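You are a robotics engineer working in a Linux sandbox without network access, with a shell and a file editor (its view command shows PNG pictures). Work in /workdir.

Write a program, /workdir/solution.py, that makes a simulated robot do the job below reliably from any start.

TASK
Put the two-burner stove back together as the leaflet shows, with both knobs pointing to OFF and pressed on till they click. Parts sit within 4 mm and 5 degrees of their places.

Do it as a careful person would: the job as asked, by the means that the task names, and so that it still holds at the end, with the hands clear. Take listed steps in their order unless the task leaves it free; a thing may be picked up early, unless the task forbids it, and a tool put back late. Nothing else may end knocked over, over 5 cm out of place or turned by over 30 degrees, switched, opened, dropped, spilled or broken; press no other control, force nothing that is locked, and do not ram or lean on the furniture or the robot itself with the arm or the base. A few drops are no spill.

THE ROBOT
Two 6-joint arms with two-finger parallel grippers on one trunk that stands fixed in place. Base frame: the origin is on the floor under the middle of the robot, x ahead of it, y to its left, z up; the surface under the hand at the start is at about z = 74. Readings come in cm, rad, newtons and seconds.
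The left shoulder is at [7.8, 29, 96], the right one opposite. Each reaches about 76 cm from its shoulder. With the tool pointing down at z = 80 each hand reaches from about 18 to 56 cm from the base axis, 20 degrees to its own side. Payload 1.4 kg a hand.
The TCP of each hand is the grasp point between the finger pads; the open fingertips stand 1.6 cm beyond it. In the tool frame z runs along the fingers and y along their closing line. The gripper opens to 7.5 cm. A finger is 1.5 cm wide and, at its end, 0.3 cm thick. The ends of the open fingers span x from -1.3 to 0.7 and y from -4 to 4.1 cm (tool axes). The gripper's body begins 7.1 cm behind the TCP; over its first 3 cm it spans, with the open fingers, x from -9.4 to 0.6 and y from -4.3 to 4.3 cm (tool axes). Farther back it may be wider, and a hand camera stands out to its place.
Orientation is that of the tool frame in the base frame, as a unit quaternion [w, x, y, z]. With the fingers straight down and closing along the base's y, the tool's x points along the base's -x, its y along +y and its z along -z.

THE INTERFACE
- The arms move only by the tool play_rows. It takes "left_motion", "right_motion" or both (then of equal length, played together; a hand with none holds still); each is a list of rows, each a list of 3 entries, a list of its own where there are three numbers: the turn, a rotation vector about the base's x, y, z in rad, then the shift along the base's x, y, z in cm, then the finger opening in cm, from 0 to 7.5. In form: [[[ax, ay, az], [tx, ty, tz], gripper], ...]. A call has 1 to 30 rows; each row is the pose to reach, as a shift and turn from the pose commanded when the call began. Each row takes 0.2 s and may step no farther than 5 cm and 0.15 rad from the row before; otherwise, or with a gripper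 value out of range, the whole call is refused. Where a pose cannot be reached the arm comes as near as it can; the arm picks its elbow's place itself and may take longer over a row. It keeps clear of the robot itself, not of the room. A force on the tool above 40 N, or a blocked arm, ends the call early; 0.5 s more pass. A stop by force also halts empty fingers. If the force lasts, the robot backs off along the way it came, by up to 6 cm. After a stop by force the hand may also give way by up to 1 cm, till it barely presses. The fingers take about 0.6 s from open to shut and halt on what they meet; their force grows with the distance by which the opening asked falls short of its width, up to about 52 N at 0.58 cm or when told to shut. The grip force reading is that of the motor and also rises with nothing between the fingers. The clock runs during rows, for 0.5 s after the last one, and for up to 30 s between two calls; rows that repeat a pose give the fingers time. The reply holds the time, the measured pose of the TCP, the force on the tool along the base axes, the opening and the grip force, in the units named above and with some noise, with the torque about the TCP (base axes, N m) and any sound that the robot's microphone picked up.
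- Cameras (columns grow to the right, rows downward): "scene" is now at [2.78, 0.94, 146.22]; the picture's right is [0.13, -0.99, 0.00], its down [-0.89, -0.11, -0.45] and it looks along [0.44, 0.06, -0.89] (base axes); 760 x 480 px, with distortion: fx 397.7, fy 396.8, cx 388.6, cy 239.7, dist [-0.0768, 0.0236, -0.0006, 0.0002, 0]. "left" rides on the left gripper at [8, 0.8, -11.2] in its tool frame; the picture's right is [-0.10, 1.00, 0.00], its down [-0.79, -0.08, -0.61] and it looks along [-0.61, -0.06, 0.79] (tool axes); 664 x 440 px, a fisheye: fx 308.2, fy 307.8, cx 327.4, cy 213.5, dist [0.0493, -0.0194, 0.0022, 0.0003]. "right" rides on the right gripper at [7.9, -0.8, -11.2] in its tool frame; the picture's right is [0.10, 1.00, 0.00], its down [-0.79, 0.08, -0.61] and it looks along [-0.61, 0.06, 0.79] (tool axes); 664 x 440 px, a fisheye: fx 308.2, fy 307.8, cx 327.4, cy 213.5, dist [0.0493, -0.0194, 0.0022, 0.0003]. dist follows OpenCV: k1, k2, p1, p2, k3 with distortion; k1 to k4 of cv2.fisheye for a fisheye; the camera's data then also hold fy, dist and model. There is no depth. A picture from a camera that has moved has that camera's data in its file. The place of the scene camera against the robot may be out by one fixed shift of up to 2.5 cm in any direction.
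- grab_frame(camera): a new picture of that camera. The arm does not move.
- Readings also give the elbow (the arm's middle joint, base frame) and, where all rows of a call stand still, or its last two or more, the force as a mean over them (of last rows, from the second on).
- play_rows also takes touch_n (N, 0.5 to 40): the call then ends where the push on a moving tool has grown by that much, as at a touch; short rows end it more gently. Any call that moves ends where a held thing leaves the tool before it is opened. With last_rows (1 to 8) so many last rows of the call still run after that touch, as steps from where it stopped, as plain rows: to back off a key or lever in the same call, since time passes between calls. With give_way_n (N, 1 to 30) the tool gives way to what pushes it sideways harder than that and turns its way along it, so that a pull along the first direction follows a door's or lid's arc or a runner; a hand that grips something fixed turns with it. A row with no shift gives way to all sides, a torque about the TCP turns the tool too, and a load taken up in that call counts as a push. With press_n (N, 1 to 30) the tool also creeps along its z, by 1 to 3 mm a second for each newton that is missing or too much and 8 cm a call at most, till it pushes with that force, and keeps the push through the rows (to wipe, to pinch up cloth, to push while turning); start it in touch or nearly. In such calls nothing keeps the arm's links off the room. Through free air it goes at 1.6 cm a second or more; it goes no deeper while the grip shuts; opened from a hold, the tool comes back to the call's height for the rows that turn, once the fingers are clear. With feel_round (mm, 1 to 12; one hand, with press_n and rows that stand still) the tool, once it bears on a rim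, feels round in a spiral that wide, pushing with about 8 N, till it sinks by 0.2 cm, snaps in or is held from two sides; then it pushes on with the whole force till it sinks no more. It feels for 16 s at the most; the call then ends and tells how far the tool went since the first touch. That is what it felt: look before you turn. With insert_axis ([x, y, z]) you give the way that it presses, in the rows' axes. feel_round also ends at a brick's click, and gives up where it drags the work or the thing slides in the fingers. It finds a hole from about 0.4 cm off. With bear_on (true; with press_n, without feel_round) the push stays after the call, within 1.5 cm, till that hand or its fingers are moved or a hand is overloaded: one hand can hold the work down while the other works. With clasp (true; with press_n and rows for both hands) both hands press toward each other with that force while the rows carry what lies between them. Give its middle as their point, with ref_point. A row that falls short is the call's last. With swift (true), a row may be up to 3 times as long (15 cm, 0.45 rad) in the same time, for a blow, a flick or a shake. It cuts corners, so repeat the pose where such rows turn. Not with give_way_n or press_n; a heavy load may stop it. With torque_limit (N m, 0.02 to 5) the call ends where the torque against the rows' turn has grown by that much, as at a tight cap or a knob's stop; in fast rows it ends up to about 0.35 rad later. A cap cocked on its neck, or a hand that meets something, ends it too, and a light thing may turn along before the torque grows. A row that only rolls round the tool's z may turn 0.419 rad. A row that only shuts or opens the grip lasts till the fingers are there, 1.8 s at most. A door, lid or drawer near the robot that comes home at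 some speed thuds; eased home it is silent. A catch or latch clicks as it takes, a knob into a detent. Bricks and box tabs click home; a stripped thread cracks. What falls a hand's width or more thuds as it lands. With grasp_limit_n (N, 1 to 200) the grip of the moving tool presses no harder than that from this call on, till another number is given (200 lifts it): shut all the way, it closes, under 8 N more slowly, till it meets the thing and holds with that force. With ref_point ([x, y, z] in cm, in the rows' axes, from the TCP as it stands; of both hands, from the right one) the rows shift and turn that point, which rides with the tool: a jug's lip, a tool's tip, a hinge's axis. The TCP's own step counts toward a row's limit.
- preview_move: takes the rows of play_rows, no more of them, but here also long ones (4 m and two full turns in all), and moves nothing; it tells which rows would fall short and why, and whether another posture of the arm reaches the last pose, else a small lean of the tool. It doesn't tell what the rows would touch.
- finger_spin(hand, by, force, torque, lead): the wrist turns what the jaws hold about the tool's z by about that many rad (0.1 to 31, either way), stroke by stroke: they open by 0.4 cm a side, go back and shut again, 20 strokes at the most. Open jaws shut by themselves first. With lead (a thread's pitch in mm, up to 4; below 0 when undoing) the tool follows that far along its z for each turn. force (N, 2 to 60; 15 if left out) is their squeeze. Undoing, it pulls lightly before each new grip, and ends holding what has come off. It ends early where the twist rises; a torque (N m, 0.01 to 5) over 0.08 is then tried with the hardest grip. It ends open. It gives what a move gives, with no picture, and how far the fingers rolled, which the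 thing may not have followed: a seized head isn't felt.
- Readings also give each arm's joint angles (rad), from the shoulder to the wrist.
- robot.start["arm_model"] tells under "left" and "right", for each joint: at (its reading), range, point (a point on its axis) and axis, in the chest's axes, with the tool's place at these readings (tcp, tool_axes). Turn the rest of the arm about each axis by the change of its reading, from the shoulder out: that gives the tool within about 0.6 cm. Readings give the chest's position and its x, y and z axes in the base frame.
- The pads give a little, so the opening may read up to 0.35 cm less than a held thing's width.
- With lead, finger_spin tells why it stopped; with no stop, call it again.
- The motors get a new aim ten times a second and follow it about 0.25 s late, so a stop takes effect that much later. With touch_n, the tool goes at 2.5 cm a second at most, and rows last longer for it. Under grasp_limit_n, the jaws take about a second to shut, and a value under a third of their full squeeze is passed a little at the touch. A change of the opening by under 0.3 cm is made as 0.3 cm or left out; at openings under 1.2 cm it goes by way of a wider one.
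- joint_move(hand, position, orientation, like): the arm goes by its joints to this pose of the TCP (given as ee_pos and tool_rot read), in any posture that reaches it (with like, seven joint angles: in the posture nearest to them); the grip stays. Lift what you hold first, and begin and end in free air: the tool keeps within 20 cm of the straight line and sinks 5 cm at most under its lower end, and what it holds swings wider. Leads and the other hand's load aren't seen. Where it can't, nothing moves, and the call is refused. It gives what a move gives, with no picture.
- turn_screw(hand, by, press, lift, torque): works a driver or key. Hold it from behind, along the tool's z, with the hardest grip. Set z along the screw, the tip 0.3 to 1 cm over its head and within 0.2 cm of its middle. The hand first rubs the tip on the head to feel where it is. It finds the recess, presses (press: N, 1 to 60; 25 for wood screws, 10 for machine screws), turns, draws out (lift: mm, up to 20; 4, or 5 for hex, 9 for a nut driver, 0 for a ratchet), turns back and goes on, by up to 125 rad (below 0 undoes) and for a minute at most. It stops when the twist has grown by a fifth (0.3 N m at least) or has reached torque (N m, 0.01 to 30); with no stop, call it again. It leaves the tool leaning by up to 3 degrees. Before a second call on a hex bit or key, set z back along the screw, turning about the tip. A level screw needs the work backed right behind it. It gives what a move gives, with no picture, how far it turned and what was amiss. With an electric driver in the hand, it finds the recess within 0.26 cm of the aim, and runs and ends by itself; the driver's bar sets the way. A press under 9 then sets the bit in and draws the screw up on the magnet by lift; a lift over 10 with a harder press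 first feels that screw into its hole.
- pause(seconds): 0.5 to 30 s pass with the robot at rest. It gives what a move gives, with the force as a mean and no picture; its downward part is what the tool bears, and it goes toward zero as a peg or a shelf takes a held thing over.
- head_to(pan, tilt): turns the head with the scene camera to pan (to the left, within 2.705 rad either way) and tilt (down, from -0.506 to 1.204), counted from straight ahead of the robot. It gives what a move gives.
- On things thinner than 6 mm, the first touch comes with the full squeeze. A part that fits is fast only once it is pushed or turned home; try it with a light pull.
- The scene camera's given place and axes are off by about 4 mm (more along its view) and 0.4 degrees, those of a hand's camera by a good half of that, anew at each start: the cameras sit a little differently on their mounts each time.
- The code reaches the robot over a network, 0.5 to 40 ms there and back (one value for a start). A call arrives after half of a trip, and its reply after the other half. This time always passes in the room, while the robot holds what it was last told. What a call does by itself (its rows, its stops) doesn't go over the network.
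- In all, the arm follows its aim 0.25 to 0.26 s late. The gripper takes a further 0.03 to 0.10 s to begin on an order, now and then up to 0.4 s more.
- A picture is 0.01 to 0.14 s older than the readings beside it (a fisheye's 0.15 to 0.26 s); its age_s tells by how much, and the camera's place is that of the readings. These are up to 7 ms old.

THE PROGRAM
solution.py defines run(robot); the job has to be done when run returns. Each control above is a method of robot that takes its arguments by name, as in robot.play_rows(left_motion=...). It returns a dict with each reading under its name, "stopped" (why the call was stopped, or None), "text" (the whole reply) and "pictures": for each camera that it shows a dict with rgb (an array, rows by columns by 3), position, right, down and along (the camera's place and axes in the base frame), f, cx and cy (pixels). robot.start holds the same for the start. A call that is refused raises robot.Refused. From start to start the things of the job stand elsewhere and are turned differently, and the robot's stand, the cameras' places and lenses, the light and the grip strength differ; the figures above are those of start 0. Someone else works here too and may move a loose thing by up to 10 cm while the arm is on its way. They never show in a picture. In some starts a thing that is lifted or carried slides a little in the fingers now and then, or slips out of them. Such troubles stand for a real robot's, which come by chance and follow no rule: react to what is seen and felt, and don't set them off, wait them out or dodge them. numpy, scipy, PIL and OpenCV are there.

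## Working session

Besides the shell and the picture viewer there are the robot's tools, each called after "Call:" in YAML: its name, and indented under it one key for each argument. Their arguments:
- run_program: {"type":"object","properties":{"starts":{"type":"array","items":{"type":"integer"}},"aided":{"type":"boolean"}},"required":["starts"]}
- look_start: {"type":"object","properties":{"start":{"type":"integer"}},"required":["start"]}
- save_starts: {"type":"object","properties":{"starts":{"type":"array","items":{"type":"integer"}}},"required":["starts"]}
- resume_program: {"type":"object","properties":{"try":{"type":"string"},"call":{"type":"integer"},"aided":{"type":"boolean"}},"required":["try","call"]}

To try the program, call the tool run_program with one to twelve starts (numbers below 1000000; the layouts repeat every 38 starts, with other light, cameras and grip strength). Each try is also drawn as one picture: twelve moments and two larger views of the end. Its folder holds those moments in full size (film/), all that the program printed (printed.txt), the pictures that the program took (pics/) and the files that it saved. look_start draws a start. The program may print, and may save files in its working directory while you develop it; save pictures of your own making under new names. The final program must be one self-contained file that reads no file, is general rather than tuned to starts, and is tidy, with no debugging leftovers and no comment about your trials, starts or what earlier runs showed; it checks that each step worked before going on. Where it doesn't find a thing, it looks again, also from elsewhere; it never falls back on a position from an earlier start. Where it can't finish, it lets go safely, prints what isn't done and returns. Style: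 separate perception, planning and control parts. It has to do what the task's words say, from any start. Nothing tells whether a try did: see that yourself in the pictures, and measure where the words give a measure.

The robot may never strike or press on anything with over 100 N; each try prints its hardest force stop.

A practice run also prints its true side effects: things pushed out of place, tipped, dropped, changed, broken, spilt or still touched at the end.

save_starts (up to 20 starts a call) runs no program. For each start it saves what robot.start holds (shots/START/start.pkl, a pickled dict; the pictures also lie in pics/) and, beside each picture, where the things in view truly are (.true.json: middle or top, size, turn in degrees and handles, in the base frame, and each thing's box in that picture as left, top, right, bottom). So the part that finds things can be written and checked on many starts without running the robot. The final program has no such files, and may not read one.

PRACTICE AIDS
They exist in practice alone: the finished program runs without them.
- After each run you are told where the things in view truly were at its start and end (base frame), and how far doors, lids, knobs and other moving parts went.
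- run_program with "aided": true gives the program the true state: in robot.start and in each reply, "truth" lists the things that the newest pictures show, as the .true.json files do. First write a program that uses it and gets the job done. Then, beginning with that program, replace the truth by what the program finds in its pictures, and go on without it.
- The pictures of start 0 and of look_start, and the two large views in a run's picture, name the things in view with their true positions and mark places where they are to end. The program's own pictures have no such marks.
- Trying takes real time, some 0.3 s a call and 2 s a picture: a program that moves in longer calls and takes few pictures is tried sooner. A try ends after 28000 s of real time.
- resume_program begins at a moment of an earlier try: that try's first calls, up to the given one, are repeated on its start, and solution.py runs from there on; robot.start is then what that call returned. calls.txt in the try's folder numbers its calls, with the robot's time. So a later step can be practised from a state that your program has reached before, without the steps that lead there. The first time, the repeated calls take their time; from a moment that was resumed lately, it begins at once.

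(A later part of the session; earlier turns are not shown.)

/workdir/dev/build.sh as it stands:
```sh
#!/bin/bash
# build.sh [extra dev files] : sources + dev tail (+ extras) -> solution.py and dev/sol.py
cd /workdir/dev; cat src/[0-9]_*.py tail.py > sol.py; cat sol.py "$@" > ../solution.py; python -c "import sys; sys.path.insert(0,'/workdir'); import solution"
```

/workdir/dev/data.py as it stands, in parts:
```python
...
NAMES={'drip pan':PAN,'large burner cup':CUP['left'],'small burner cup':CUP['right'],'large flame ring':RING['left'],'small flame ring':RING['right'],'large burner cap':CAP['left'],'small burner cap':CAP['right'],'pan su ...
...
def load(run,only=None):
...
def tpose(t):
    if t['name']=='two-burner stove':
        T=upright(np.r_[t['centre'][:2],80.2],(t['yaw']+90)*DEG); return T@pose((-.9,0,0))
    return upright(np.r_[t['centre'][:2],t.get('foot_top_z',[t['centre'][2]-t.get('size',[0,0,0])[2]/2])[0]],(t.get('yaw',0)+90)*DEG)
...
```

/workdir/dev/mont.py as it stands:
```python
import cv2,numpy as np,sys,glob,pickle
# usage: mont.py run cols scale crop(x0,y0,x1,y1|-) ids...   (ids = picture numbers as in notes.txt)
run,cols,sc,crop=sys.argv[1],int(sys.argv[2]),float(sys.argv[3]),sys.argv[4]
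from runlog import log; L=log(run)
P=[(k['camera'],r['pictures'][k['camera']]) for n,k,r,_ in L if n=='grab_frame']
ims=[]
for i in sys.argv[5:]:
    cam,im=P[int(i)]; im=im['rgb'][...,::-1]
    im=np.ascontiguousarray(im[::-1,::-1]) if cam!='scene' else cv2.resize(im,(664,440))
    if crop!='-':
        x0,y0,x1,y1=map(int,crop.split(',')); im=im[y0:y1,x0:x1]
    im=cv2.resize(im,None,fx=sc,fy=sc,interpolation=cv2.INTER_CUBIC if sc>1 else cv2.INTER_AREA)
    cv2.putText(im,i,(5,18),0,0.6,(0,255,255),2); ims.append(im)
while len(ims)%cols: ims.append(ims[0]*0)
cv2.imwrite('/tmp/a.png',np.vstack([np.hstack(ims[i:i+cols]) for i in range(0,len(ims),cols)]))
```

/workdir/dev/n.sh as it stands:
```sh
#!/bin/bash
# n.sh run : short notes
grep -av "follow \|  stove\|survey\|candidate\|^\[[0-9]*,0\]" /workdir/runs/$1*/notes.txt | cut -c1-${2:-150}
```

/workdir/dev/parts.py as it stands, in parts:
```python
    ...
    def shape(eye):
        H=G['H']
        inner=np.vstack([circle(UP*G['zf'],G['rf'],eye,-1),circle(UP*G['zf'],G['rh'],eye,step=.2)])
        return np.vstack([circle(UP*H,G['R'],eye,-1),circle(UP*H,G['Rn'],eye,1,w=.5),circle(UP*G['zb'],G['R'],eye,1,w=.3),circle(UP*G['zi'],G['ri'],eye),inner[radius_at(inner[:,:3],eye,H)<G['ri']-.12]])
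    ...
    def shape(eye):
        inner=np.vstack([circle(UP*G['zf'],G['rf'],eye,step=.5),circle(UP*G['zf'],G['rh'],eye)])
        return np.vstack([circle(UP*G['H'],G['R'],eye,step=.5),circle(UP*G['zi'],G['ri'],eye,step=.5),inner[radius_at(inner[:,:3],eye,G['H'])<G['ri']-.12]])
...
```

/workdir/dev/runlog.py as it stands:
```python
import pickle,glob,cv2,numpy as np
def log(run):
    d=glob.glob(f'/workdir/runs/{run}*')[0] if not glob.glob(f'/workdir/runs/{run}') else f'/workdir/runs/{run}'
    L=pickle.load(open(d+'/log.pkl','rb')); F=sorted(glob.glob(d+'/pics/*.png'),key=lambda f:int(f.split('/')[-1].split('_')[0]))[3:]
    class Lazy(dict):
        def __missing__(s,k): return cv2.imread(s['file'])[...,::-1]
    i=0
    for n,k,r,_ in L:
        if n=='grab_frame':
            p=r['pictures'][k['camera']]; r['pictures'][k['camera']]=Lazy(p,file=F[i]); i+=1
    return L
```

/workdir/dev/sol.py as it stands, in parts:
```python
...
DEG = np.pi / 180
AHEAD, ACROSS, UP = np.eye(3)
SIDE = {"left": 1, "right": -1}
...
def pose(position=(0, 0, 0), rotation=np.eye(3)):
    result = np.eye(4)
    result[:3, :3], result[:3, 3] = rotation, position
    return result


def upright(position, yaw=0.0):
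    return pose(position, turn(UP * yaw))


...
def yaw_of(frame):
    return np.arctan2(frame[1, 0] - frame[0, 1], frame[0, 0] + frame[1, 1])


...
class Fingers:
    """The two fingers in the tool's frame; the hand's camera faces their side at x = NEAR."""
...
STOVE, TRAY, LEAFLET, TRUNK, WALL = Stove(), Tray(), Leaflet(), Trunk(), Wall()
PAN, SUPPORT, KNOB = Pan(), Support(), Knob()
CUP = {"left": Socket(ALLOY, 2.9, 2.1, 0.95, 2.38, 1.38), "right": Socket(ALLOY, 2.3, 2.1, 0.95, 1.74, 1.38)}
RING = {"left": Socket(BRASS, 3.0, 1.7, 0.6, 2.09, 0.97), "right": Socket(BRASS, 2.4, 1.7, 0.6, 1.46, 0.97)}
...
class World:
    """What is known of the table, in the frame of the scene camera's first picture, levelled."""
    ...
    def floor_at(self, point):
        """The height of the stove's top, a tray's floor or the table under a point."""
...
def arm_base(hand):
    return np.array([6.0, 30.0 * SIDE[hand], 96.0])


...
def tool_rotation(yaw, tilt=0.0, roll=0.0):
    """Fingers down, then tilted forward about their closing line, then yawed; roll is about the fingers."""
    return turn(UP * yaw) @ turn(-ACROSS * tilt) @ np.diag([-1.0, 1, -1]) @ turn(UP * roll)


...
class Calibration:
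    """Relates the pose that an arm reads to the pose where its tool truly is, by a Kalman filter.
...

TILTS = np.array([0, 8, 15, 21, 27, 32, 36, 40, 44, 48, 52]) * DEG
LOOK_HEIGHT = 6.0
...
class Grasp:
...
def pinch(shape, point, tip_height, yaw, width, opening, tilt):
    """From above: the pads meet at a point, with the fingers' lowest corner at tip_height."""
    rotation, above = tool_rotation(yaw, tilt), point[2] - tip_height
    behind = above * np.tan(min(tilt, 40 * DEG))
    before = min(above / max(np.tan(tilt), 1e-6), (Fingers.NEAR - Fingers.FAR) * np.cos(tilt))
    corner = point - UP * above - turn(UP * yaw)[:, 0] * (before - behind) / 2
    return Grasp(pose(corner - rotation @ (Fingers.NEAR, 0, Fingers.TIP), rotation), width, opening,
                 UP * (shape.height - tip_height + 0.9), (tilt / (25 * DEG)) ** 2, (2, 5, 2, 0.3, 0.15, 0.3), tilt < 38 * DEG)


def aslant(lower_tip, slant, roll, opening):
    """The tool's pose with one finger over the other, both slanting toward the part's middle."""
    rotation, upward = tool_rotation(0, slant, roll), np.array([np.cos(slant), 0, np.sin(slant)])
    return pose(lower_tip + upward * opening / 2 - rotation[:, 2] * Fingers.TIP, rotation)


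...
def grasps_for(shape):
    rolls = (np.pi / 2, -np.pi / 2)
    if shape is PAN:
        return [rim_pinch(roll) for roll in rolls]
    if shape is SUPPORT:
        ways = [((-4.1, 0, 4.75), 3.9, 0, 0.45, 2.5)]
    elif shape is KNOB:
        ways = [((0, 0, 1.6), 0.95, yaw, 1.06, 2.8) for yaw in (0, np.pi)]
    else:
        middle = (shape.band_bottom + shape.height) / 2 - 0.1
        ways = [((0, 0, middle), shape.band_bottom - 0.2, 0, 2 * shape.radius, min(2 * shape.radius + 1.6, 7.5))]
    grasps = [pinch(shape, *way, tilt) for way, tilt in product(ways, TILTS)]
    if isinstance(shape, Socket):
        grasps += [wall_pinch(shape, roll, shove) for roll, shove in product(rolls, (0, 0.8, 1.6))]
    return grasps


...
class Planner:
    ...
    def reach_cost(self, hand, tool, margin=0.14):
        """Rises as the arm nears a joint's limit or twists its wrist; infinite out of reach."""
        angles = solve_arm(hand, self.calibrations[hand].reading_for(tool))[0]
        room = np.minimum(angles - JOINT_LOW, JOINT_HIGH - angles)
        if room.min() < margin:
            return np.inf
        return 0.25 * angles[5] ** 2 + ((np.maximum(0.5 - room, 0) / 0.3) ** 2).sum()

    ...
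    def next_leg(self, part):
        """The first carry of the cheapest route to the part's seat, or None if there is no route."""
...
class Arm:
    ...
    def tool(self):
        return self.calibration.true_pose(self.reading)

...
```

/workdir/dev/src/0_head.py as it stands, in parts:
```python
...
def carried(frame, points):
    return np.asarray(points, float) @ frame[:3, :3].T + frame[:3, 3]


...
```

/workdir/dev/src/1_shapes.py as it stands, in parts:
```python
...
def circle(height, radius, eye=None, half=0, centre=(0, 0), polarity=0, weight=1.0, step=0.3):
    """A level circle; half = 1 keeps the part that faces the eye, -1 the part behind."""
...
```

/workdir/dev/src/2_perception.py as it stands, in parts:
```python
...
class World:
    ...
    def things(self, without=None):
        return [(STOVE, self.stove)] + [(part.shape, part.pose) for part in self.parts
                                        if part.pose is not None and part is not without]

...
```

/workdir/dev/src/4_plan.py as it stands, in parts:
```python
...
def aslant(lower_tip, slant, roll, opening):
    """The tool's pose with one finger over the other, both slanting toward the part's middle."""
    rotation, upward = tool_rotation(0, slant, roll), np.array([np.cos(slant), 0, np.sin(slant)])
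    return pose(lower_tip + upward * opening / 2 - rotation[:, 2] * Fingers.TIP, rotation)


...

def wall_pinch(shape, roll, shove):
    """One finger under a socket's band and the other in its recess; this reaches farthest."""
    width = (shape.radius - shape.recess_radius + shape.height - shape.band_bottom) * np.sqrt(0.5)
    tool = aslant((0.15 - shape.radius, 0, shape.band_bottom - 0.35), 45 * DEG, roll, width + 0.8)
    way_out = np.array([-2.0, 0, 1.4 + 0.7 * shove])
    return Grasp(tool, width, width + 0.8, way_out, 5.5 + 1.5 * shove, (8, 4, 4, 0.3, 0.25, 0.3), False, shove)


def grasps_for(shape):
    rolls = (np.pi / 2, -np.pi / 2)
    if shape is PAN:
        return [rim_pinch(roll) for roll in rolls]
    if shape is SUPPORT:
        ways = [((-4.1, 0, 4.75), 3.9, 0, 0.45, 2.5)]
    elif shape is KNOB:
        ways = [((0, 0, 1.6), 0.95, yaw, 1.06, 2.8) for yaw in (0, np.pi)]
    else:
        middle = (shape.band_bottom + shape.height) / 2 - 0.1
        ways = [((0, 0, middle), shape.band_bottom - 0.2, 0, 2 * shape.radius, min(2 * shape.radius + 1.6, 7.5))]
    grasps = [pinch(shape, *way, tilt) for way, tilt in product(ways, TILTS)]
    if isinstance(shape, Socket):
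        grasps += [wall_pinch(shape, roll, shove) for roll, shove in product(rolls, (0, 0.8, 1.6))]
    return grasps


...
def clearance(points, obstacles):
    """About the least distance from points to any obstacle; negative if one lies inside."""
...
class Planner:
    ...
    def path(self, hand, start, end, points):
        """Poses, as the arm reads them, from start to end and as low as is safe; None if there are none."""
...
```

```bash
cd /workdir/dev; python - <<'E'
def sub(p,a,b):
    s=open(p).read(); assert s.count(a)==1,(p,a,s.count(a)); open(p,'w').write(s.replace(a,b))
def between(p,a,b,new):
    s=open(p).read(); i=s.index(a); j=s.index(b,i) if b else len(s); open(p,'w').write(s[:i]+new+s[j:])
p='src/4_plan.py'
between(p,'    rotation, above = tool_rotation(yaw, tilt)','def aslant','''    rotation = tool_rotation(yaw, tilt)
    depth = (point[2] - tip_height - Fingers.NEAR * abs(np.sin(tilt))) / np.cos(tilt)
    return Grasp(pose(point - rotation[:, 2] * (Fingers.TIP - depth), rotation), width, opening,
                 UP * (shape.height - tip_height + 0.9), (tilt / (25 * DEG)) ** 2 + (tilt < 0),
                 (2, 5, 2, 0.3, 0.15, 0.3), tilt < 38 * DEG)


''')
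sub(p,"36, 40, 44, 48, 52])","36, 40, 44, 48, 52, -12, -24])")
sub(p,"(0, 0.8, 1.6)","(0, 0.8, 1.5, 2.2)")
E
./build.sh; cat > truthworld.py <<'E'
import json,glob
from data import *
def truth_of(s):
    T={}
    def add(t): T.setdefault((t['name'],t['centre'][1]>sy if t['name'] in('pan support','drip pan','stove knob') else 0),t)
    D=[]
    for f in glob.glob(f'/workdir/shots/{s}/pics/*.true.json'):
        d=json.load(open(f)); D+=d if isinstance(d,list) else d.get('things',d)
    for run in glob.glob(f'/workdir/runs/0*_start{s}/log.pkl'):
        try: D+=[t for e in [e for e in pickle.load(open(run,'rb')) if e[0]=='grab_frame'][:1] for t in e[2].get('truth') or []]
        except Exception: pass
    sy=next(t for t in D if t['name']=='two-burner stove')['centre'][1]
    for t in D: add(t)
    return T
def world_of(T):
    w=World(tpose(T['two-burner stove',0]))
    for n,sg in (('blue stove tray',-1),('green stove tray',1)):
        t=T.get((n,0)); w.fixtures.append((TRAY,upright(np.r_[t['centre'][:2],74],(t['yaw']+90)*DEG) if t else upright(np.r_[w.stove[:2,3]+(3,43*sg),74])))
    t=T['stove leaflet',0]; w.fixtures.append((LEAFLET,upright(np.r_[t['centre'][:2],76.6],(t['yaw']+90)*DEG)@pose((-10,0,0))))
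    for p in w.parts:
        n=next(k for k,v in NAMES.items() if v is p.shape); t=T.get((n,p.side=='left' if p.shape in (PAN,SUPPORT,KNOB) else 0))
        if t: p.pose=upright(np.r_[t['centre'][:2],max(w.floor_at(np.array(t['centre'])),t['centre'][2]-p.shape.height/2-.1)],(t.get('yaw',0)+90)*DEG)
    return w
def plan_all(w,level=3,cal=None):
    P=Planner(w,cal or {h:Calibration(h) for h in SIDE}); out=[]
    for p in w.parts:
        for _ in range(3 if p.pose is not None else 0):
            l=P.next_leg(p)
            if l is None: out.append(f'{p.name} NO ROUTE {p.pose[:3,3]} {yaw_of(p.pose)/DEG:.0f}'); break
            tilt=np.arccos(-l.grasp.tool[2,2])/DEG
            if l.cost>level: out.append(f"{p.name[0]}-{p.name.split()[-1]} {l.hand[0]} {'F' if l.final else 'R'} c{l.cost:.1f} t{tilt:.0f}"+(f" wall {l.grasp.shove}" if isinstance(p.shape,Socket) and l.grasp.width<2 else '')+f" d{norm((p.pose[:3,3]-arm_base(l.hand))[:2]):.1f}")
            p.pose=l.target
            if l.final: break
        p.pose=w.stove@p.seat; p.seated=True
    return out
if __name__=='__main__':
    import sys
    for s in sys.argv[1:]: print(s,' | '.join(plan_all(world_of(truth_of(int(s))),4)))
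E
python - <<'E'
from sol import *
P=Planner(None,{h:Calibration(h) for h in SIDE})
for sh in (CUP['left'],RING['right']):
    print([(round(np.arccos(-g.tool[2,2])/DEG),round(max(d for d in np.arange(40,80,.1) if P.reach_cost('right',pose((6+d,-30,74))@g.entry)<np.inf),1)) for g in grasps_for(sh)[6:11]+grasps_for(sh)[13:14]])
E
python truthworld.py $(seq 0 12) > /tmp/o1 & python truthworld.py $(seq 13 25); wait; cat /tmp/o1
```

```text
[(36, np.float64(64.6)), (40, np.float64(66.2)), (44, np.float64(67.8)), (48, np.float64(69.2)), (52, np.float64(70.6)), (45, np.float64(73.3))]
[(36, np.float64(64.6)), (40, np.float64(66.2)), (44, np.float64(67.8)), (48, np.float64(69.2)), (52, np.float64(70.6)), (45, np.float64(72.6))]
13 
0 Traceback (most recent call last):
  File "/workdir/dev/truthworld.py", line 38, in <module>
    for s in sys.argv[1:]: print(s,' | '.join(plan_all(world_of(truth_of(int(s))),4)))
                                                       ~~~~~~~~^^^^^^^^^^^^^^^^^^
  File "/workdir/dev/truthworld.py", line 19, in world_of
    t=T['stove leaflet',0]; w.fixtures.append((LEAFLET,upright(np.r_[t['centre'][:2],76.6],(t['yaw']+90)*DEG)@pose((-10,0,0))))
      ~^^^^^^^^^^^^^^^^^^^
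KeyError: ('stove leaflet', 0)
Traceback (most recent call last):
  File "/workdir/dev/truthworld.py", line 38, in <module>
    for s in sys.argv[1:]: print(s,' | '.join(plan_all(world_of(truth_of(int(s))),4)))
                                                       ~~~~~~~~^^^^^^^^^^^^^^^^^^
  File "/workdir/dev/truthworld.py", line 19, in world_of
    t=T['stove leaflet',0]; w.fixtures.append((LEAFLET,upright(np.r_[t['centre'][:2],76.6],(t['yaw']+90)*DEG)@pose((-10,0,0))))
      ~^^^^^^^^^^^^^^^^^^^
KeyError: ('stove leaflet', 0)
```

```bash
cd /workdir/dev; python - <<'E'
s=open('truthworld.py').read()
s=s.replace("t=T['stove leaflet',0]; w.fixtures.append((LEAFLET,upright(np.r_[t['centre'][:2],76.6],(t['yaw']+90)*DEG)@pose((-10,0,0))))","t=T.get(('stove leaflet',0)); w.fixtures.append((LEAFLET,upright(np.r_[t['centre'][:2],76.6],(t['yaw']+90)*DEG)@pose((-10,0,0)) if t else w.stove@pose((21,0,-3.6))))")
open('truthworld.py','w').write(s)
E
python truthworld.py $(seq 0 12) > /tmp/o1 & python truthworld.py $(seq 13 25); wait; cat /tmp/o1
```

```text
13 
14 s-ring r R c4.2 t48 d66.5
15 l-cup r R c8.5 t45 wall 0 d73.1
16 l-cup r R c8.2 t45 wall 0 d70.5 | s-ring r R c6.3 t52 d70.1
17 l-cup r F c4.8 t32 d58.9
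18 l-knob l F c4.2 t12 d23.3
19 
20 
21 
22 l-cup r R c4.5 t52 d68.9
23 
24 
25 
0 
1 
2 l-cap r F c6.2 t36 d42.2
3 
4 l-cup r R c4.4 t52 d68.9
5 
6 
7 
8 
9 
10 
11 l-cup r F c6.1 t36 d63.4
12 
```

```bash
cd /workdir/dev; python - <<'E'
def sub(p,a,b):
    s=open(p).read(); assert s.count(a)==1,(p,a,s.count(a)); open(p,'w').write(s.replace(a,b))
def between(p,a,b,new):
    s=open(p).read(); i=s.index(a); j=s.index(b,i) if b else len(s); open(p,'w').write(s[:i]+new+s[j:])
p='src/4_plan.py'
between(p,'def wall_pinch','def grasps_for','''def wall_pinch(shape, roll, slant, shove):
    """One finger under a socket's band and the other in its recess; this reaches farthest."""
    width = (shape.radius - shape.recess_radius) * np.cos(slant) + (shape.height - shape.band_bottom) * np.sin(slant)
    lower_tip = (0.35 * np.tan(slant) - 0.2 - shape.radius, 0, shape.band_bottom - 0.35)
    way_out = np.array([-2.0, 0, (2.0 + shove) / np.tan(slant + 9 * DEG)])
    return Grasp(aslant(lower_tip, slant, roll, width + 0.8), width, width + 0.8, way_out,
                 7 * slant + 1.5 * shove, (8, 4, 4, 0.3, 0.25, 0.3), False, shove)


''')
sub(p,"[wall_pinch(shape, roll, shove) for roll, shove in product(rolls, (0, 0.8, 1.5, 2.2))]","[wall_pinch(shape, *way) for way in product(rolls, (45 * DEG, 54 * DEG), (0, 0.8, 1.5, 2.2))]")
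E
./build.sh; cat > /tmp/t12.py <<'E'
import sys; sys.path.insert(0,'/workdir/dev')
from data import *
import os
for run in sorted(glob.glob('/workdir/runs/007*')):
    run=os.path.basename(run); S={}; st=None
    for n,k,r,_ in log(run):
        for t in r.get('truth') or []:
            if t['name']=='two-burner stove': st=t['centre']
    for n,k,r,_ in log(run):
        for t in r.get('truth') or []:
            key=t['name'],t['centre'][1]>st[1] if t['name'] in('pan support','drip pan','stove knob') else 0
            o=S.get(key); S[key]=t
            if o and norm(np.subtract(o['centre'],t['centre']))>1: print(run,t['name'],o['centre'],t['centre'],o.get('yaw'),t.get('yaw'),t.get('tilt'))
E
python /tmp/t12.py; cat > /tmp/t13.py <<'E'
import sys; sys.path.insert(0,'/workdir/dev')
from truthworld import *
rng=np.random.default_rng(int(sys.argv[1])); N=0; bad=0
for s in range(int(sys.argv[1]),26,2):
    T=truth_of(s)
    for rep in range(12):
        w=world_of(T); i=rng.choice([0,1,2,3,4,5,6,7,8,9,10,11,10,11]); p=w.parts[i]
        if p.pose is None: continue
        for q in w.parts[:i]: q.pose=w.stove@q.seat; q.seated=True
        for _ in range(200):
            a=rng.uniform(0,6.28); c=p.pose[:3,3]+rng.uniform(3,10)*np.array([np.cos(a),np.sin(a),0]); c[2]=w.floor_at(c)
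            f=upright(c,rng.uniform(-3.14,3.14) if p.shape is KNOB else yaw_of(p.pose)+rng.normal()*.2)
            r=p.shape.radius*(1.2 if p.shape is SUPPORT else 1)
            if c[2]<76 and c[0]>w.stove[0,3]-20+r and clearance(carried(f,circle(.6,r,step=.4)[:,:3]),w.things(p)+w.fixtures)>.4: break
        else: continue
        p.pose=f; P=Planner(w,{h:Calibration(h) for h in SIDE}); l=P.next_leg(p); N+=1
        if l is None: bad+=1; print(s,p.name,c,f'yaw {yaw_of(f)/DEG:.0f} d {min(norm((c-arm_base(h))[:2]) for h in SIDE):.1f} in stove',carried(inv(w.stove),c)[:2])
print(N,bad)
E
python /tmp/t13.py 0 > /tmp/o1 & python /tmp/t13.py 1; wait; cat /tmp/o1
```

```text
007_start15 pan support [62.0, -55.8, 77.0] [63.0, -53.1, 77.0] -90.0 -92.0 0
23 left knob [20.52 29.43 74.  ] yaw 16 d 14.5 in stove [-14.58  32.33]
156 1
16 large burner cup [ 85.43 -32.49  74.  ] yaw -79 d 79.5 in stove [ 36.83 -29.49]
156 1
```

```bash
cd /workdir/dev; python -m pyflakes sol.py 2>&1 | head; python - <<'E'
import ast,builtins,sol
src=open('sol.py').read(); t=ast.parse(src)
bound={n.id for n in ast.walk(t) if isinstance(n,ast.Name) and isinstance(n.ctx,ast.Store)}|{a.arg for n in ast.walk(t) if isinstance(n,ast.arguments) for a in n.args+n.kwonlyargs+[x for x in (n.vararg,n.kwarg) if x]}|{n.name for n in ast.walk(t) if isinstance(n,(ast.FunctionDef,ast.ClassDef,ast.ExceptHandler))}
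print({n.id for n in ast.walk(t) if isinstance(n,ast.Name)}-bound-set(dir(builtins))-set(dir(sol)))
E
```

```text
python3.13: No module named pyflakes
set()
```

Call:
run_program:
  starts: [15,16,14,4,10,3,6,11]
  aided: true

```text
start 15: the program ran to its end; ended at 883 s after 501 calls; force stops 1, the hardest at 40 N; side effects: none; picture: runs/016_start15/film.png
truly, at the start (base frame, cm): two-burner stove middle [50.2, -8.4, 77.7], turned -87.0 degrees; drip pan middle [43.2, 40.0, 75.0], turned -90.0 degrees; large burner cup middle [77.8, -43.9, 75.0], turned 128.0 degrees; large flame ring middle [57.4, 24.1, 75.2], turned -90.0 degrees; large burner cap middle [49.4, -40.1, 75.0], turned 165.0 degrees; pan support middle [62.0, 39.8, 77.0], turned -90.0 degrees; drip pan middle [42.6, -59.1, 75.0], turned 113.0 degrees; small burner cup middle [66.6, 24.1, 75.4], turned -90.0 degrees; small flame ring middle [57.4, -40.1, 75.2], turned -90.0 degrees; small burner cap middle [47.3, 20.9, 75.1], turned 132.0 degrees; pan support middle [62.0, -55.8, 77.0], turned -90.0 degrees; stove knob middle [39.0, 24.1, 75.5], turned -55.0 degrees; stove knob middle [39.0, -40.1, 75.5], turned -160.0 degrees; blue stove tray middle [53.0, -50.5, 74.6], turned -90.0 degrees
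truly, at the end (base frame, cm): two-burner stove middle [50.2, -8.4, 77.7], turned -87.0 degrees; drip pan middle [51.8, 3.6, 80.8], turned -145.0 degrees; large burner cup middle [51.7, 3.7, 81.5], turned 105.0 degrees; large flame ring middle [51.7, 3.7, 82.7], turned -86.0 degrees; large burner cap middle [51.6, 3.7, 83.6], turned -177.0 degrees; pan support middle [51.7, 3.7, 82.8], turned -87.0 degrees; drip pan middle [53.1, -20.3, 80.8], turned 175.0 degrees; small burner cup middle [53.1, -20.3, 81.5], turned -144.0 degrees; small flame ring middle [53.0, -20.4, 82.7], turned -57.0 degrees; small burner cap middle [53.0, -20.4, 83.6], turned 78.0 degrees; pan support middle [53.2, -20.3, 82.8], turned -87.0 degrees; stove knob middle [38.7, -4.1, 81.5], turned -87.0 degrees; stove knob middle [39.3, -14.1, 81.5], turned -87.0 degrees

start 16: the program ran to its end; ended at 918 s after 533 calls; force stops 0; side effects: none; picture: runs/016_start16/film.png
truly, at the start (base frame, cm): two-burner stove middle [49.5, -3.0, 77.7], turned -90.0 degrees; drip pan middle [46.5, 48.3, 75.0], turned -93.0 degrees; large burner cup middle [76.5, -30.7, 75.0], turned 168.0 degrees; large flame ring middle [58.3, 27.7, 75.3], turned -59.0 degrees; large burner cap middle [53.8, -34.7, 75.0], turned -158.0 degrees; pan support middle [63.5, 45.5, 77.0], turned -95.0 degrees; drip pan middle [43.3, -52.1, 75.0], turned -91.0 degrees; small burner cup middle [68.0, 31.1, 75.4], turned 30.0 degrees; small flame ring middle [75.6, -38.6, 74.8], turned -104.0 degrees; small burner cap middle [48.5, 31.0, 75.0], turned -95.0 degrees; pan support middle [62.1, -52.2, 77.0], turned -91.0 degrees; stove knob middle [39.4, 28.6, 75.5], turned -7.0 degrees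; stove knob middle [37.4, -39.5, 75.5], turned -86.0 degrees; green stove tray middle [54.1, 40.9, 74.6], turned -95.0 degrees; blue stove tray middle [53.2, -46.7, 74.6], turned -91.0 degrees; roti cloth middle [55.6, 68.1, 75.3], its own corners [[48.0, 68.6, 74.1], [55.6, 72.8, 74.1], [68.2, 73.2, 74.1], [56.9, 63.0, 74.1]], 30% lying open
truly, at the end (base frame, cm): two-burner stove middle [49.5, -3.0, 77.7], turned -90.0 degrees; drip pan middle [51.8, 8.9, 80.8], turned -147.0 degrees; large burner cup middle [51.8, 9.1, 81.5], turned -147.0 degrees; large flame ring middle [51.7, 9.2, 82.7], turned -163.0 degrees; large burner cap middle [51.7, 9.1, 83.6], turned -171.0 degrees; pan support middle [51.8, 8.9, 82.8], turned -90.0 degrees; drip pan middle [51.8, -15.2, 80.8], turned -46.0 degrees; small burner cup middle [51.8, -15.1, 81.5], turned -45.0 degrees; small flame ring middle [51.7, -15.1, 82.7], turned -88.0 degrees; small burner cap middle [51.8, -15.1, 83.6], turned -155.0 degrees; pan support middle [51.8, -15.0, 82.8], turned -90.0 degrees; stove knob middle [38.3, 2.0, 81.5], turned -89.0 degrees; stove knob middle [38.3, -8.0, 81.5], turned -90.0 degrees

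start 14: the program ran to its end; ended at 805 s after 489 calls; force stops 0; side effects: none; picture: runs/016_start14/film.png
truly, at the start (base frame, cm): two-burner stove middle [44.5, 7.0, 77.7], turned -90.0 degrees; drip pan middle [39.3, 57.3, 75.0], turned -94.0 degrees; large burner cup middle [57.6, -21.7, 75.4], turned -99.0 degrees; large flame ring middle [53.3, 41.5, 75.2], turned 107.0 degrees; large burner cap middle [42.8, -28.6, 75.0], turned 72.0 degrees; pan support middle [58.1, 55.9, 77.0], turned -94.0 degrees; drip pan middle [38.1, -41.9, 75.0], turned -89.0 degrees; small burner cup middle [64.1, 40.8, 75.4], turned 78.0 degrees; small flame ring middle [71.6, -19.2, 74.8], turned -121.0 degrees; small burner cap middle [42.0, 43.7, 75.0], turned -70.0 degrees; pan support middle [56.9, -41.3, 77.0], turned -89.0 degrees; stove knob middle [34.8, 46.6, 75.5], turned 113.0 degrees; stove knob middle [33.6, -26.1, 75.5], turned -159.0 degrees; blue stove tray middle [47.8, -36.2, 74.6], turned -89.0 degrees
truly, at the end (base frame, cm): two-burner stove middle [44.5, 7.0, 77.7], turned -90.0 degrees; drip pan middle [46.8, 18.9, 80.8], turned -138.0 degrees; large burner cup middle [46.7, 19.1, 81.5], turned 5.0 degrees; large flame ring middle [46.6, 19.1, 82.7], turned 77.0 degrees; large burner cap middle [46.6, 19.1, 83.6], turned 147.0 degrees; pan support middle [46.8, 19.0, 82.8], turned -90.0 degrees; drip pan middle [46.8, -5.0, 80.8], turned -42.0 degrees; small burner cup middle [46.7, -5.0, 81.5], turned 17.0 degrees; small flame ring middle [46.7, -5.0, 82.7], turned -106.0 degrees; small burner cap middle [46.6, -5.0, 83.6], turned -129.0 degrees; pan support middle [46.9, -5.0, 82.8], turned -90.0 degrees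; stove knob middle [33.3, 12.0, 81.5], turned -90.0 degrees; stove knob middle [33.3, 2.0, 81.5], turned -90.0 degrees; blue stove tray middle [47.8, -36.1, 74.6], turned -89.0 degrees; green stove tray middle [48.8, 51.2, 74.6], turned -94.0 degrees

start 4: the program ran to its end; ended at 1229 s after 642 calls; force stops 1, the hardest at 40 N; side effects: none; picture: runs/016_start4/film.png
truly, at the start (base frame, cm): two-burner stove middle [44.5, -3.0, 77.7], turned -90.0 degrees; drip pan middle [36.9, 46.1, 75.0], turned -88.0 degrees; large flame ring middle [50.2, 29.9, 75.2], turned -24.0 degrees; large burner cap middle [43.2, -35.1, 75.0], turned -90.0 degrees; pan support middle [55.7, 46.4, 77.0], turned -88.0 degrees; drip pan middle [35.3, -53.5, 75.0], turned 57.0 degrees; small burner cup middle [62.5, 33.4, 75.4], turned -15.0 degrees; small flame ring middle [52.2, -31.5, 75.3], turned -33.0 degrees; small burner cap middle [39.8, 34.7, 75.0], turned -92.0 degrees; pan support middle [57.0, -50.8, 77.0], turned -90.0 degrees; stove knob middle [32.6, 32.5, 75.5], turned 32.0 degrees; stove knob middle [36.3, -36.2, 75.5], turned 71.0 degrees; green stove tray middle [46.9, 40.9, 74.6], turned -88.0 degrees; blue stove tray middle [48.0, -45.5, 74.6], turned -90.0 degrees
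truly, at the end (base frame, cm): two-burner stove middle [44.5, -3.0, 77.7], turned -90.0 degrees; drip pan middle [46.7, 8.9, 80.8], turned -132.0 degrees; large burner cup middle [46.8, 9.1, 81.5], turned -99.0 degrees; large flame ring middle [46.7, 9.1, 82.7], turned -84.0 degrees; large burner cap middle [46.7, 9.2, 83.6], turned -73.0 degrees; pan support middle [46.8, 9.1, 82.8], turned -90.0 degrees; drip pan middle [46.8, -15.1, 80.8], turned 118.0 degrees; small burner cup middle [46.7, -14.9, 81.5], turned -76.0 degrees; small flame ring middle [46.6, -14.9, 82.7], turned 72.0 degrees; small burner cap middle [46.6, -14.9, 83.6], turned -160.0 degrees; pan support middle [46.8, -15.1, 82.8], turned -90.0 degrees; stove knob middle [33.3, 2.0, 81.5], turned -89.0 degrees; stove knob middle [33.3, -8.0, 81.5], turned -90.0 degrees; green stove tray middle [46.9, 40.9, 74.6], turned -88.0 degrees; blue stove tray middle [48.0, -45.5, 74.6], turned -90.0 degrees

start 10: the program ran to its end; ended at 691 s after 425 calls; force stops 0; side effects: none; picture: runs/016_start10/film.png
truly, at the start (base frame, cm): two-burner stove middle [38.4, 13.3, 77.7], turned -90.0 degrees; drip pan middle [26.0, 62.2, 75.0], turned -89.0 degrees; large burner cup middle [49.0, -22.1, 75.4], turned 43.0 degrees; large flame ring middle [43.6, 46.6, 75.2], turned -91.0 degrees; large burner cap middle [36.9, -20.4, 75.0], turned 93.0 degrees; pan support middle [45.1, 61.6, 77.0], turned -88.0 degrees; drip pan middle [29.3, -38.4, 75.0], turned 3.0 degrees; small burner cup middle [50.3, 46.1, 75.4], turned -88.0 degrees; small flame ring middle [59.1, -19.2, 75.1], turned -166.0 degrees; small burner cap middle [34.9, 48.0, 75.0], turned 3.0 degrees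; pan support middle [46.7, -36.2, 77.0], turned -91.0 degrees; stove knob middle [22.8, 45.0, 75.5], turned -53.0 degrees; stove knob middle [29.9, -24.5, 75.5], turned -81.0 degrees; stove leaflet middle [64.5, 12.0, 87.3], turned -90.0 degrees; blue stove tray middle [37.8, -30.8, 74.6], turned -91.0 degrees; green stove tray middle [36.3, 56.0, 74.6], turned -88.0 degrees
truly, at the end (base frame, cm): two-burner stove middle [38.4, 13.3, 77.7], turned -90.0 degrees; drip pan middle [40.7, 25.5, 80.8], turned -164.0 degrees; large burner cup middle [40.5, 25.4, 81.5], turned 115.0 degrees; large flame ring middle [40.4, 25.4, 82.7], turned -137.0 degrees; large burner cap middle [40.4, 25.5, 83.6], turned 154.0 degrees; pan support middle [40.6, 25.4, 82.8], turned -90.0 degrees; drip pan middle [40.9, 1.3, 80.8], turned 95.0 degrees; small burner cup middle [40.7, 1.3, 81.5], turned -147.0 degrees; small flame ring middle [40.8, 1.3, 82.7], turned -122.0 degrees; small burner cap middle [40.7, 1.3, 83.6], turned -71.0 degrees; pan support middle [40.9, 1.4, 82.8], turned 1.0 degrees; stove knob middle [27.2, 18.2, 81.5], turned -89.0 degrees; stove knob middle [27.2, 8.2, 81.5], turned -90.0 degrees; green stove tray middle [36.3, 56.0, 74.6], turned -88.0 degrees; blue stove tray middle [37.8, -30.8, 74.6], turned -91.0 degrees

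start 3: the program ran to its end; ended at 738 s after 447 calls; force stops 0; side effects: none; picture: runs/016_start3/film.png
truly, at the start (base frame, cm): two-burner stove middle [42.8, -7.8, 77.7], turned -88.0 degrees; drip pan middle [32.5, 42.4, 75.0], turned 76.0 degrees; large burner cup middle [57.5, -39.2, 75.4], turned -41.0 degrees; large flame ring middle [49.2, 22.4, 75.3], turned 72.0 degrees; large burner cap middle [37.6, -41.7, 75.0], turned 151.0 degrees; pan support middle [52.2, 40.6, 77.0], turned -90.0 degrees; drip pan middle [32.1, -55.9, 75.0], turned -168.0 degrees; small burner cup middle [59.3, 25.2, 75.4], turned -120.0 degrees; small flame ring middle [47.4, -40.1, 75.2], turned -90.0 degrees; small burner cap middle [35.6, 22.1, 75.0], turned 3.0 degrees; pan support middle [52.0, -55.8, 77.0], turned -90.0 degrees; stove knob middle [29.2, 29.2, 75.5], turned 116.0 degrees; stove knob middle [27.3, -39.8, 75.5], turned 153.0 degrees; green stove tray middle [43.2, 35.3, 74.6], turned -90.0 degrees; roti cloth middle [45.6, 63.1, 75.3], its own corners [[38.0, 63.6, 74.1], [45.6, 67.8, 74.1], [58.2, 68.2, 74.1], [46.9, 58.0, 74.1]], 30% lying open; blue stove tray middle [43.0, -50.5, 74.6], turned -90.0 degrees
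truly, at the end (base frame, cm): two-burner stove middle [42.8, -7.8, 77.7], turned -88.0 degrees; drip pan middle [44.7, 4.2, 80.8], turned 34.0 degrees; large burner cup middle [44.6, 4.2, 81.5], turned 37.0 degrees; large flame ring middle [44.5, 4.2, 82.7], turned 133.0 degrees; large burner cap middle [44.6, 4.3, 83.6], turned -147.0 degrees; pan support middle [44.8, 4.2, 82.8], turned -88.0 degrees; drip pan middle [45.6, -19.7, 80.8], turned -106.0 degrees; small burner cup middle [45.4, -19.9, 81.5], turned -175.0 degrees; small flame ring middle [45.3, -19.9, 82.7], turned -73.0 degrees; small burner cap middle [45.3, -19.9, 83.6], turned -54.0 degrees; pan support middle [45.4, -19.7, 82.8], turned -88.0 degrees; stove knob middle [31.4, -3.2, 81.5], turned -88.0 degrees; stove knob middle [31.7, -13.2, 81.5], turned -88.0 degrees; blue stove tray middle [43.0, -50.5, 74.6], turned -90.0 degrees; green stove tray middle [43.2, 35.3, 74.6], turned -90.0 degrees; roti cloth middle [45.6, 63.1, 75.3], its own corners [[38.0, 63.6, 74.1], [45.6, 67.8, 74.1], [58.2, 68.2, 74.1], [46.9, 58.0, 74.1]], 30% lying open

start 6: the program ran to its end; ended at 283 s after 147 calls; force stops 10, the hardest at 40 N; side effects: none; picture: runs/016_start6/film.png
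truly, at the start (base frame, cm): two-burner stove middle [48.0, -8.3, 77.7], turned -89.0 degrees; drip pan middle [38.8, 40.6, 75.0], turned -92.0 degrees; large burner cup middle [64.5, -39.9, 75.4], turned 88.0 degrees; large flame ring middle [52.5, 24.2, 75.2], turned -92.0 degrees; large burner cap middle [39.1, -39.9, 75.0], turned 134.0 degrees; pan support middle [57.6, 39.8, 77.0], turned -92.0 degrees; drip pan middle [36.3, -57.6, 75.0], turned -91.0 degrees; small burner cup middle [60.3, 21.4, 75.4], turned 85.0 degrees; small flame ring middle [55.9, -41.9, 75.2], turned -81.0 degrees; small burner cap middle [43.9, 26.5, 75.0], turned -156.0 degrees; pan support middle [53.4, -57.3, 77.0], turned -1.0 degrees; stove knob middle [34.4, 21.9, 75.5], turned 104.0 degrees; stove knob middle [30.0, -42.6, 75.5], turned -52.0 degrees; blue stove tray middle [46.3, -52.3, 74.6], turned -91.0 degrees; green stove tray middle [48.5, 34.8, 74.6], turned -92.0 degrees
truly, at the end (base frame, cm): two-burner stove middle [48.0, -8.3, 77.7], turned -89.0 degrees; drip pan middle [50.2, 3.8, 80.8], turned -134.0 degrees; large burner cup middle [50.0, 3.6, 81.5], turned 134.0 degrees; large flame ring middle [52.6, 24.2, 75.2], turned -97.0 degrees; large burner cap middle [39.1, -40.1, 75.0], turned 133.0 degrees; pan support middle [57.6, 39.8, 77.0], turned -92.0 degrees; drip pan middle [50.4, -20.4, 80.8], turned -42.0 degrees; small burner cup middle [56.6, 21.3, 75.6], turned 76.0 degrees; small flame ring middle [55.9, -42.2, 75.2], turned -81.0 degrees; small burner cap middle [43.9, 26.5, 75.0], turned -156.0 degrees; pan support middle [53.3, -57.5, 77.0], turned -1.0 degrees; stove knob middle [34.4, 21.9, 75.5], turned 104.0 degrees; stove knob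 middle [30.0, -42.7, 75.5], turned -52.0 degrees; green stove tray middle [48.5, 34.8, 74.6], turned -92.0 degrees; stove leaflet middle [74.7, -8.9, 87.3], turned -91.0 degrees; blue stove tray middle [46.2, -52.5, 74.6], turned -92.0 degrees
Stopped: the left arm is blocked. Not in place: small burner cup, large flame ring, small flame ring, large burner cap, small burner cap, left pan support, right pan support, left knob, right knob

start 11: the program ran to its end; ended at 807 s after 476 calls; force stops 0; side effects: none; picture: runs/016_start11/film.png
truly, at the start (base frame, cm): two-burner stove middle [45.0, 6.0, 77.7], turned -91.0 degrees; drip pan middle [38.3, 56.5, 75.0], turned -90.0 degrees; large burner cup middle [68.9, -21.9, 75.1], turned -15.0 degrees; large flame ring middle [52.6, 40.7, 75.2], turned -90.0 degrees; large burner cap middle [43.2, -25.1, 75.0], turned -90.0 degrees; pan support middle [57.1, 56.4, 77.0], turned -90.0 degrees; drip pan middle [36.5, -44.5, 75.0], turned 156.0 degrees; small burner cup middle [62.2, 43.1, 75.4], turned -18.0 degrees; small flame ring middle [54.3, -22.5, 75.2], turned -162.0 degrees; small burner cap middle [41.6, 42.6, 75.0], turned -66.0 degrees; pan support middle [57.0, -40.8, 77.0], turned -90.0 degrees; stove knob middle [34.2, 40.6, 75.5], turned -55.0 degrees; stove knob middle [35.5, -28.8, 75.5], turned 16.0 degrees; blue stove tray middle [48.0, -35.5, 74.6], turned -90.0 degrees
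truly, at the end (base frame, cm): two-burner stove middle [45.0, 6.0, 77.7], turned -91.0 degrees; drip pan middle [47.5, 17.9, 80.8], turned -133.0 degrees; large burner cup middle [47.4, 18.0, 81.5], turned 61.0 degrees; large flame ring middle [47.4, 18.0, 82.7], turned -141.0 degrees; large burner cap middle [47.5, 18.0, 83.6], turned 29.0 degrees; pan support middle [47.6, 18.0, 82.8], turned -91.0 degrees; drip pan middle [47.1, -6.2, 80.8], turned -131.0 degrees; small burner cup middle [47.0, -6.0, 81.5], turned -79.0 degrees; small flame ring middle [46.9, -6.0, 82.7], turned 136.0 degrees; small burner cap middle [46.9, -5.9, 83.6], turned -128.0 degrees; pan support middle [47.1, -6.1, 82.8], turned -91.0 degrees; stove knob middle [33.9, 11.3, 81.5], turned -92.0 degrees; stove knob middle [33.7, 1.3, 81.5], turned -92.0 degrees; green stove tray middle [48.1, 51.0, 74.6], turned -90.0 degrees; blue stove tray middle [48.0, -35.5, 74.6], turned -90.0 degrees
```

```bash
cd /workdir/dev; cat > s.sh <<'E'
#!/bin/bash
# s.sh RUN : setbacks and oddities of each try of a run
for d in /workdir/runs/$1*; do echo "## $(basename $d) $(grep -ac '== ' $d/notes.txt) legs, $(grep -a 'down' $d/notes.txt | grep -ac '  down') downs"; grep -a "SETBACK\|no route\|!!" $d/notes.txt | grep -av "snap\|as much as was asked" | cut -c1-${2:-150} | head -${3:-8}; done
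E
chmod +x s.sh; ./s.sh 016; ./n.sh 016_start6 170 | grep -av "  T \|servo\|seen" | tail -32 | head -16
```

```text
## 016_start10 14 legs, 12 downs
## 016_start11 17 legs, 12 downs
[105,26]    !! play_rows stopped in row 5 (right hand): the held thing left the tool []
[105,26] SETBACK stopped in row 5 (right hand): the held thing left the tool; the commanded pose  0.00
## 016_start14 17 legs, 12 downs
## 016_start15 16 legs, 12 downs
[157,36]    !! play_rows stopped in row 6 (left hand): the force on the tool passed its limit at 40 N (the readings are from after the stop) []
[157,36] SETBACK stopped in row 6 (left hand): the force on the tool passed its limit at 40 N (th 6.16
## 016_start16 17 legs, 13 downs
## 016_start3 15 legs, 12 downs
## 016_start4 23 legs, 12 downs
[101,25] no route for large burner cup [ 87.08 -38.31  75.1 ]
[102,25]    !! play_rows  ["right hand out of reach, approached as far as the arm can: row 16 (row 16: the arm can't take that pose from this posture;
[123,31] no route for large burner cup [ 83.71 -37.04  74.01]
[326,79]    !! play_rows  ['left hand out of reach, approached as far as the arm can: row 1 (row 1: the arm is stretched; short by 0.5 cm and 0.017 ra
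[326,79] SETBACK out of reach 4.84
[361,85] SETBACK the stove isn't where it was 4.84
[411,93] SETBACK the stove isn't where it was 4.84
[570,127]    !! play_rows stopped in row 1 (left hand): the force on the tool passed its limit at 40 N (the readings are from after the stop) []
## 016_start6 4 legs, 3 downs
[134,31]    !! pause stopped (left hand): the force on the tool passed its limit at 40 N (the readings are from after the stop) []
[136,32]    !! play_rows stopped in row 3 (left hand): the force on the tool passed its limit at 40 N (the readings are from after the stop) []
[136,32] SETBACK stopped in row 3 (left hand): the force on the tool passed its limit at 40 N (th 4.45
[137,32]    !! play_rows stopped in row 2 (left hand): the force on the tool passed its limit at 40 N (the readings are from after the stop) []
[141,32]    !! play_rows stopped in row 3 (left hand): the force on the tool passed its limit at 40 N (the readings are from after the stop) []
[142,32]    !! play_rows stopped in row 3 (left hand): the force on the tool passed its limit at 40 N (the readings are from after the stop) []
[143,32]    !! play_rows stopped in row 4 (left hand): the force on the tool passed its limit at 40 N (the readings are from after the stop) []
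[144,32]    !! play_rows stopped in row 2 (left hand): the force on the tool passed its limit at 40 N (the readings are from after the stop) []
[27,7] calibrate right 0.71 [-0.06  0.13  0.11 -0.15  0.24  0.02]
[30,8] calibrate right 0.75 [-0.25 -0.07 -0.1   0.13 -0.22 -0.01]
[30,8] == left drip pan left final cost 1.69 tilt 56.00 w 0.40 0.00 yaws 74.99 31.27
[40,10]   grip [ 0.17 -0.02 -0.09 -0.03  0.1   0.01] False width 0.43 0.40
[43,11]   in hand [-2.37  1.57 -0.92  0.18  0.16 -0.07]
[54,14]   down [ 0.38 -0.31  0.11  0.15  0.02  0.01] False [-2.3, 4.7, 1.7]
[60,15]   seat left drip pan [ 0.03 -0.04 -0.    0.14  0.07 -0.  ]
[60,15] == right drip pan right final cost 1.70 tilt 56.00 w 0.40 0.00 yaws -93.84 -43.73
[71,17]   grip [-0.59  0.19  0.08  0.01 -0.07  0.06] False width 0.48 0.40
[74,18]   in hand [ 2.47  0.57  0.14 -0.02 -0.37 -0.06]
[85,21]   down [-0.18 -0.37 -0.04  0.03 -0.11  0.  ] False [0.6, 0.2, 1.5]
[91,22]   seat right drip pan [-0.01 -0.03 -0.03 -0.04 -0.14 -0.01]
[91,22] == large burner cup right final cost 1.92 tilt 27.00 w 5.80 0.00 yaws -0.02 46.27
[101,24]   grip [ 0.24 -0.1  -0.1   0.13 -0.    0.01] False width 5.70 5.80
[104,25]   in hand [-0.03  1.05  0.05 -0.21  0.03  0.11]
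[115,28]   down [-0.06  0.07 -0.02  0.11  0.03 -0.09] False [-1.5, -1.3, 2.9]
```

```bash
cd /workdir/dev; ./n.sh 016_start6 130 | grep -a -A9 "== small burner cup"; ./n.sh 016_start15 130 | grep -a -A7 "== small burner cup" | head -12; ./n.sh 016_start4 170 | grep -a "^\[\(9[0-9]\|1[0-3][0-9]\|3[1-9][0-9]\|4[01][0-9]\|56[0-9]\|57[0-9]\)," | grep -av "  T \|seen"; python mont.py 016_start6 3 .8 - 30 31 32
```

```text
[120,29] == small burner cup left rest cost 1.43 tilt 21.00 w 4.60 0.00 yaws -75.00 -43.73
[126,30]   seen [ 0.    0.    0.    0.91 -0.47 -0.43]
[129,31]   seen [ 0.    0.   -0.    0.93 -0.5  -0.3 ]
[132,31]   grip [-0.17 -0.53  0.14  0.4   0.03  0.37] False width 4.45 4.60
[134,31]    !! pause stopped (left hand): the force on the tool passed its limit at 40 N (the readings are from after the stop) []
[135,32]       T small burner cup [59.1, 21.5, 77.3] 2
[135,32]   in hand [ 0.59  0.44 -0.02 -0.13  0.37 -0.28]
[136,32]    !! play_rows stopped in row 3 (left hand): the force on the tool passed its limit at 40 N (the readings are from after
[136,32] SETBACK stopped in row 3 (left hand): the force on the tool passed its limit at 40 N (th 4.45
[137,32]    !! play_rows stopped in row 2 (left hand): the force on the tool passed its limit at 40 N (the readings are from after
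[153,35] == small burner cup left rest cost 1.57 tilt 27.00 w 4.60 0.00 yaws 0.00 -41.49
[156,36]   seen [ 0.    0.    0.    1.   -0.14 -0.49]
[157,36]    !! play_rows stopped in row 6 (left hand): the force on the tool passed its limit at 40 N (the readings are from after
[157,36] SETBACK stopped in row 6 (left hand): the force on the tool passed its limit at 40 N (th 6.16
[164,37] scene 0.00 0.63 [-0.07  0.24 -0.01 -0.13  0.02  0.11]
[164,37] == small burner cup left rest cost 1.90 tilt 32.00 w 4.60 0.00 yaws -30.00 -41.49
[168,38]   seen [ 0.    0.    0.   -0.42 -0.16  0.02]
[171,39]   seen [ 0.    0.   -0.   -0.75 -0.22  0.1 ]
[174,39]   grip [ 0.04 -0.43 -0.15  0.17  0.01  0.09] False width 4.48 4.60
[177,40]       T small burner cup [66.3, 24.1, 77.8] 0
[177,40]   in hand [ 1.01  0.77  0.01 -0.18  0.14 -0.01]
[181,41]       T small burner cup [39.2, 3.3, 87.7] 0
[95,23]   seat right drip pan [ 0.05 -0.11 -0.   -0.01 -0.15 -0.02]
[95,23] == large burner cup right rest cost 5.36 tilt 52.00 w 5.80 0.00 yaws 0.00 59.81
[98,24] == large burner cup right rest cost 6.72 tilt 45.00 w 1.18 0 yaws 0.00 119.81
[101,25] no route for large burner cup [ 87.08 -38.31  75.1 ]
[102,25]    !! play_rows  ["right hand out of reach, approached as far as the arm can: row 16 (row 16: the arm can't take that pose from this posture; short by 2.8 cm and
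[105,26] scene 0.00 0.62 [ 0.09  0.17 -0.02 -0.1   0.02  0.18]
[107,27] scene 0.50 0.63 [ 0.07  0.04 -0.1  -0.25  0.2   0.18]
[109,28] scene -0.50 0.62 [ 0.04  0.14  0.02 -0.09 -0.23  0.09]
[109,28] == large burner cup right rest cost 5.19 tilt 52.00 w 5.80 0.00 yaws -0.00 59.81
[120,30] == large burner cup right rest cost 6.77 tilt 45.00 w 1.18 0 yaws -0.00 119.81
[123,31] no route for large burner cup [ 83.71 -37.04  74.01]
[126,32] == large burner cup right rest cost 6.72 tilt 45.00 w 1.18 0 yaws -0.00 119.81
[135,34]   grip [ 0.08  0.22 -0.26 -0.02 -0.03 -0.06] False width 1.13 1.18
[138,35]   in hand [ 5.28 -0.97 -0.21  0.13  0.17  0.27]
[311,76]   grip [ 0.05 -0.09  0.05  0.16  0.03  0.05] False width 4.84 5.00
[314,77]   in hand [ 0.27  0.92 -0.02 -0.03  0.   -0.1 ]
[325,79]   servo [ 2.39  2.86  0.1   0.07 -0.1   0.26]
[326,79]    !! play_rows  ['left hand out of reach, approached as far as the arm can: row 1 (row 1: the arm is stretched; short by 0.5 cm and 0.017 rad)']
[326,79] SETBACK out of reach 4.84
[341,80] scene 0.00 0.61 [-0.05  0.15  0.   -0.14  0.01  0.17]
[341,80] == small burner cap left final cost 4.31 tilt 36.00 w 5.00 0.00 yaws -15.01 -45.19
[350,82]   grip [ 0.06 -0.14 -0.3   0.03 -0.03 -0.02] False width 4.84 5.00
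[353,83]   in hand [ 0.15  0.82 -0.14  0.03 -0.07 -0.01]
[361,85]   servo [ 1.32  0.55  0.31  0.11 -0.02  0.05]
[361,85] SETBACK the stove isn't where it was 4.84
[376,86] scene 0.00 0.61 [-0.04  0.15  0.01 -0.14  0.01  0.17]
[376,86] == small burner cap left final cost 6.33 tilt 36.00 w 5.00 0.00 yaws 44.99 -45.19
[386,88]   grip [ 0.14  0.08 -0.19  0.11 -0.08 -0.07] False width 4.88 5.00
[389,89]   in hand [0.29 0.68 0.03 0.02 0.07 0.06]
[400,91]   servo [-3.2  -2.3  -0.05  0.41 -0.43  0.19]
[407,92]   servo [-0.05 -0.11  0.03  0.14 -0.16  0.13]
[411,93]   servo [-0.11 -0.15  0.16  0.07 -0.03 -0.08]
[411,93] SETBACK the stove isn't where it was 4.84
[416,93]    !! play_rows stopped in row 3 (left hand): the force on the tool changed by as much as was asked []
[565,126]   servo [ 0.21 -0.19 -0.14 -0.02 -0.11 -0.07]
[568,127]   down [-0.07 -0.17  0.18  0.04  0.    0.04] False [2.9, -2.0, 6.0]
[569,127]    !! play_rows  ['heard: snap']
[570,127]    !! play_rows stopped in row 1 (left hand): the force on the tool passed its limit at 40 N (the readings are from after the stop) []
[570,127] SETBACK stopped in row 1 (left hand): the force on the tool passed its limit at 40 N (th 2.18
[577,128] scene 0.00 0.71 [ 0.01 -0.19 -0.05 -0.15  0.02  0.17]
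[577,128] == left knob right final cost 0.51 tilt 8.00 w 1.06 0.00 yaws -0.19 -0.19
```

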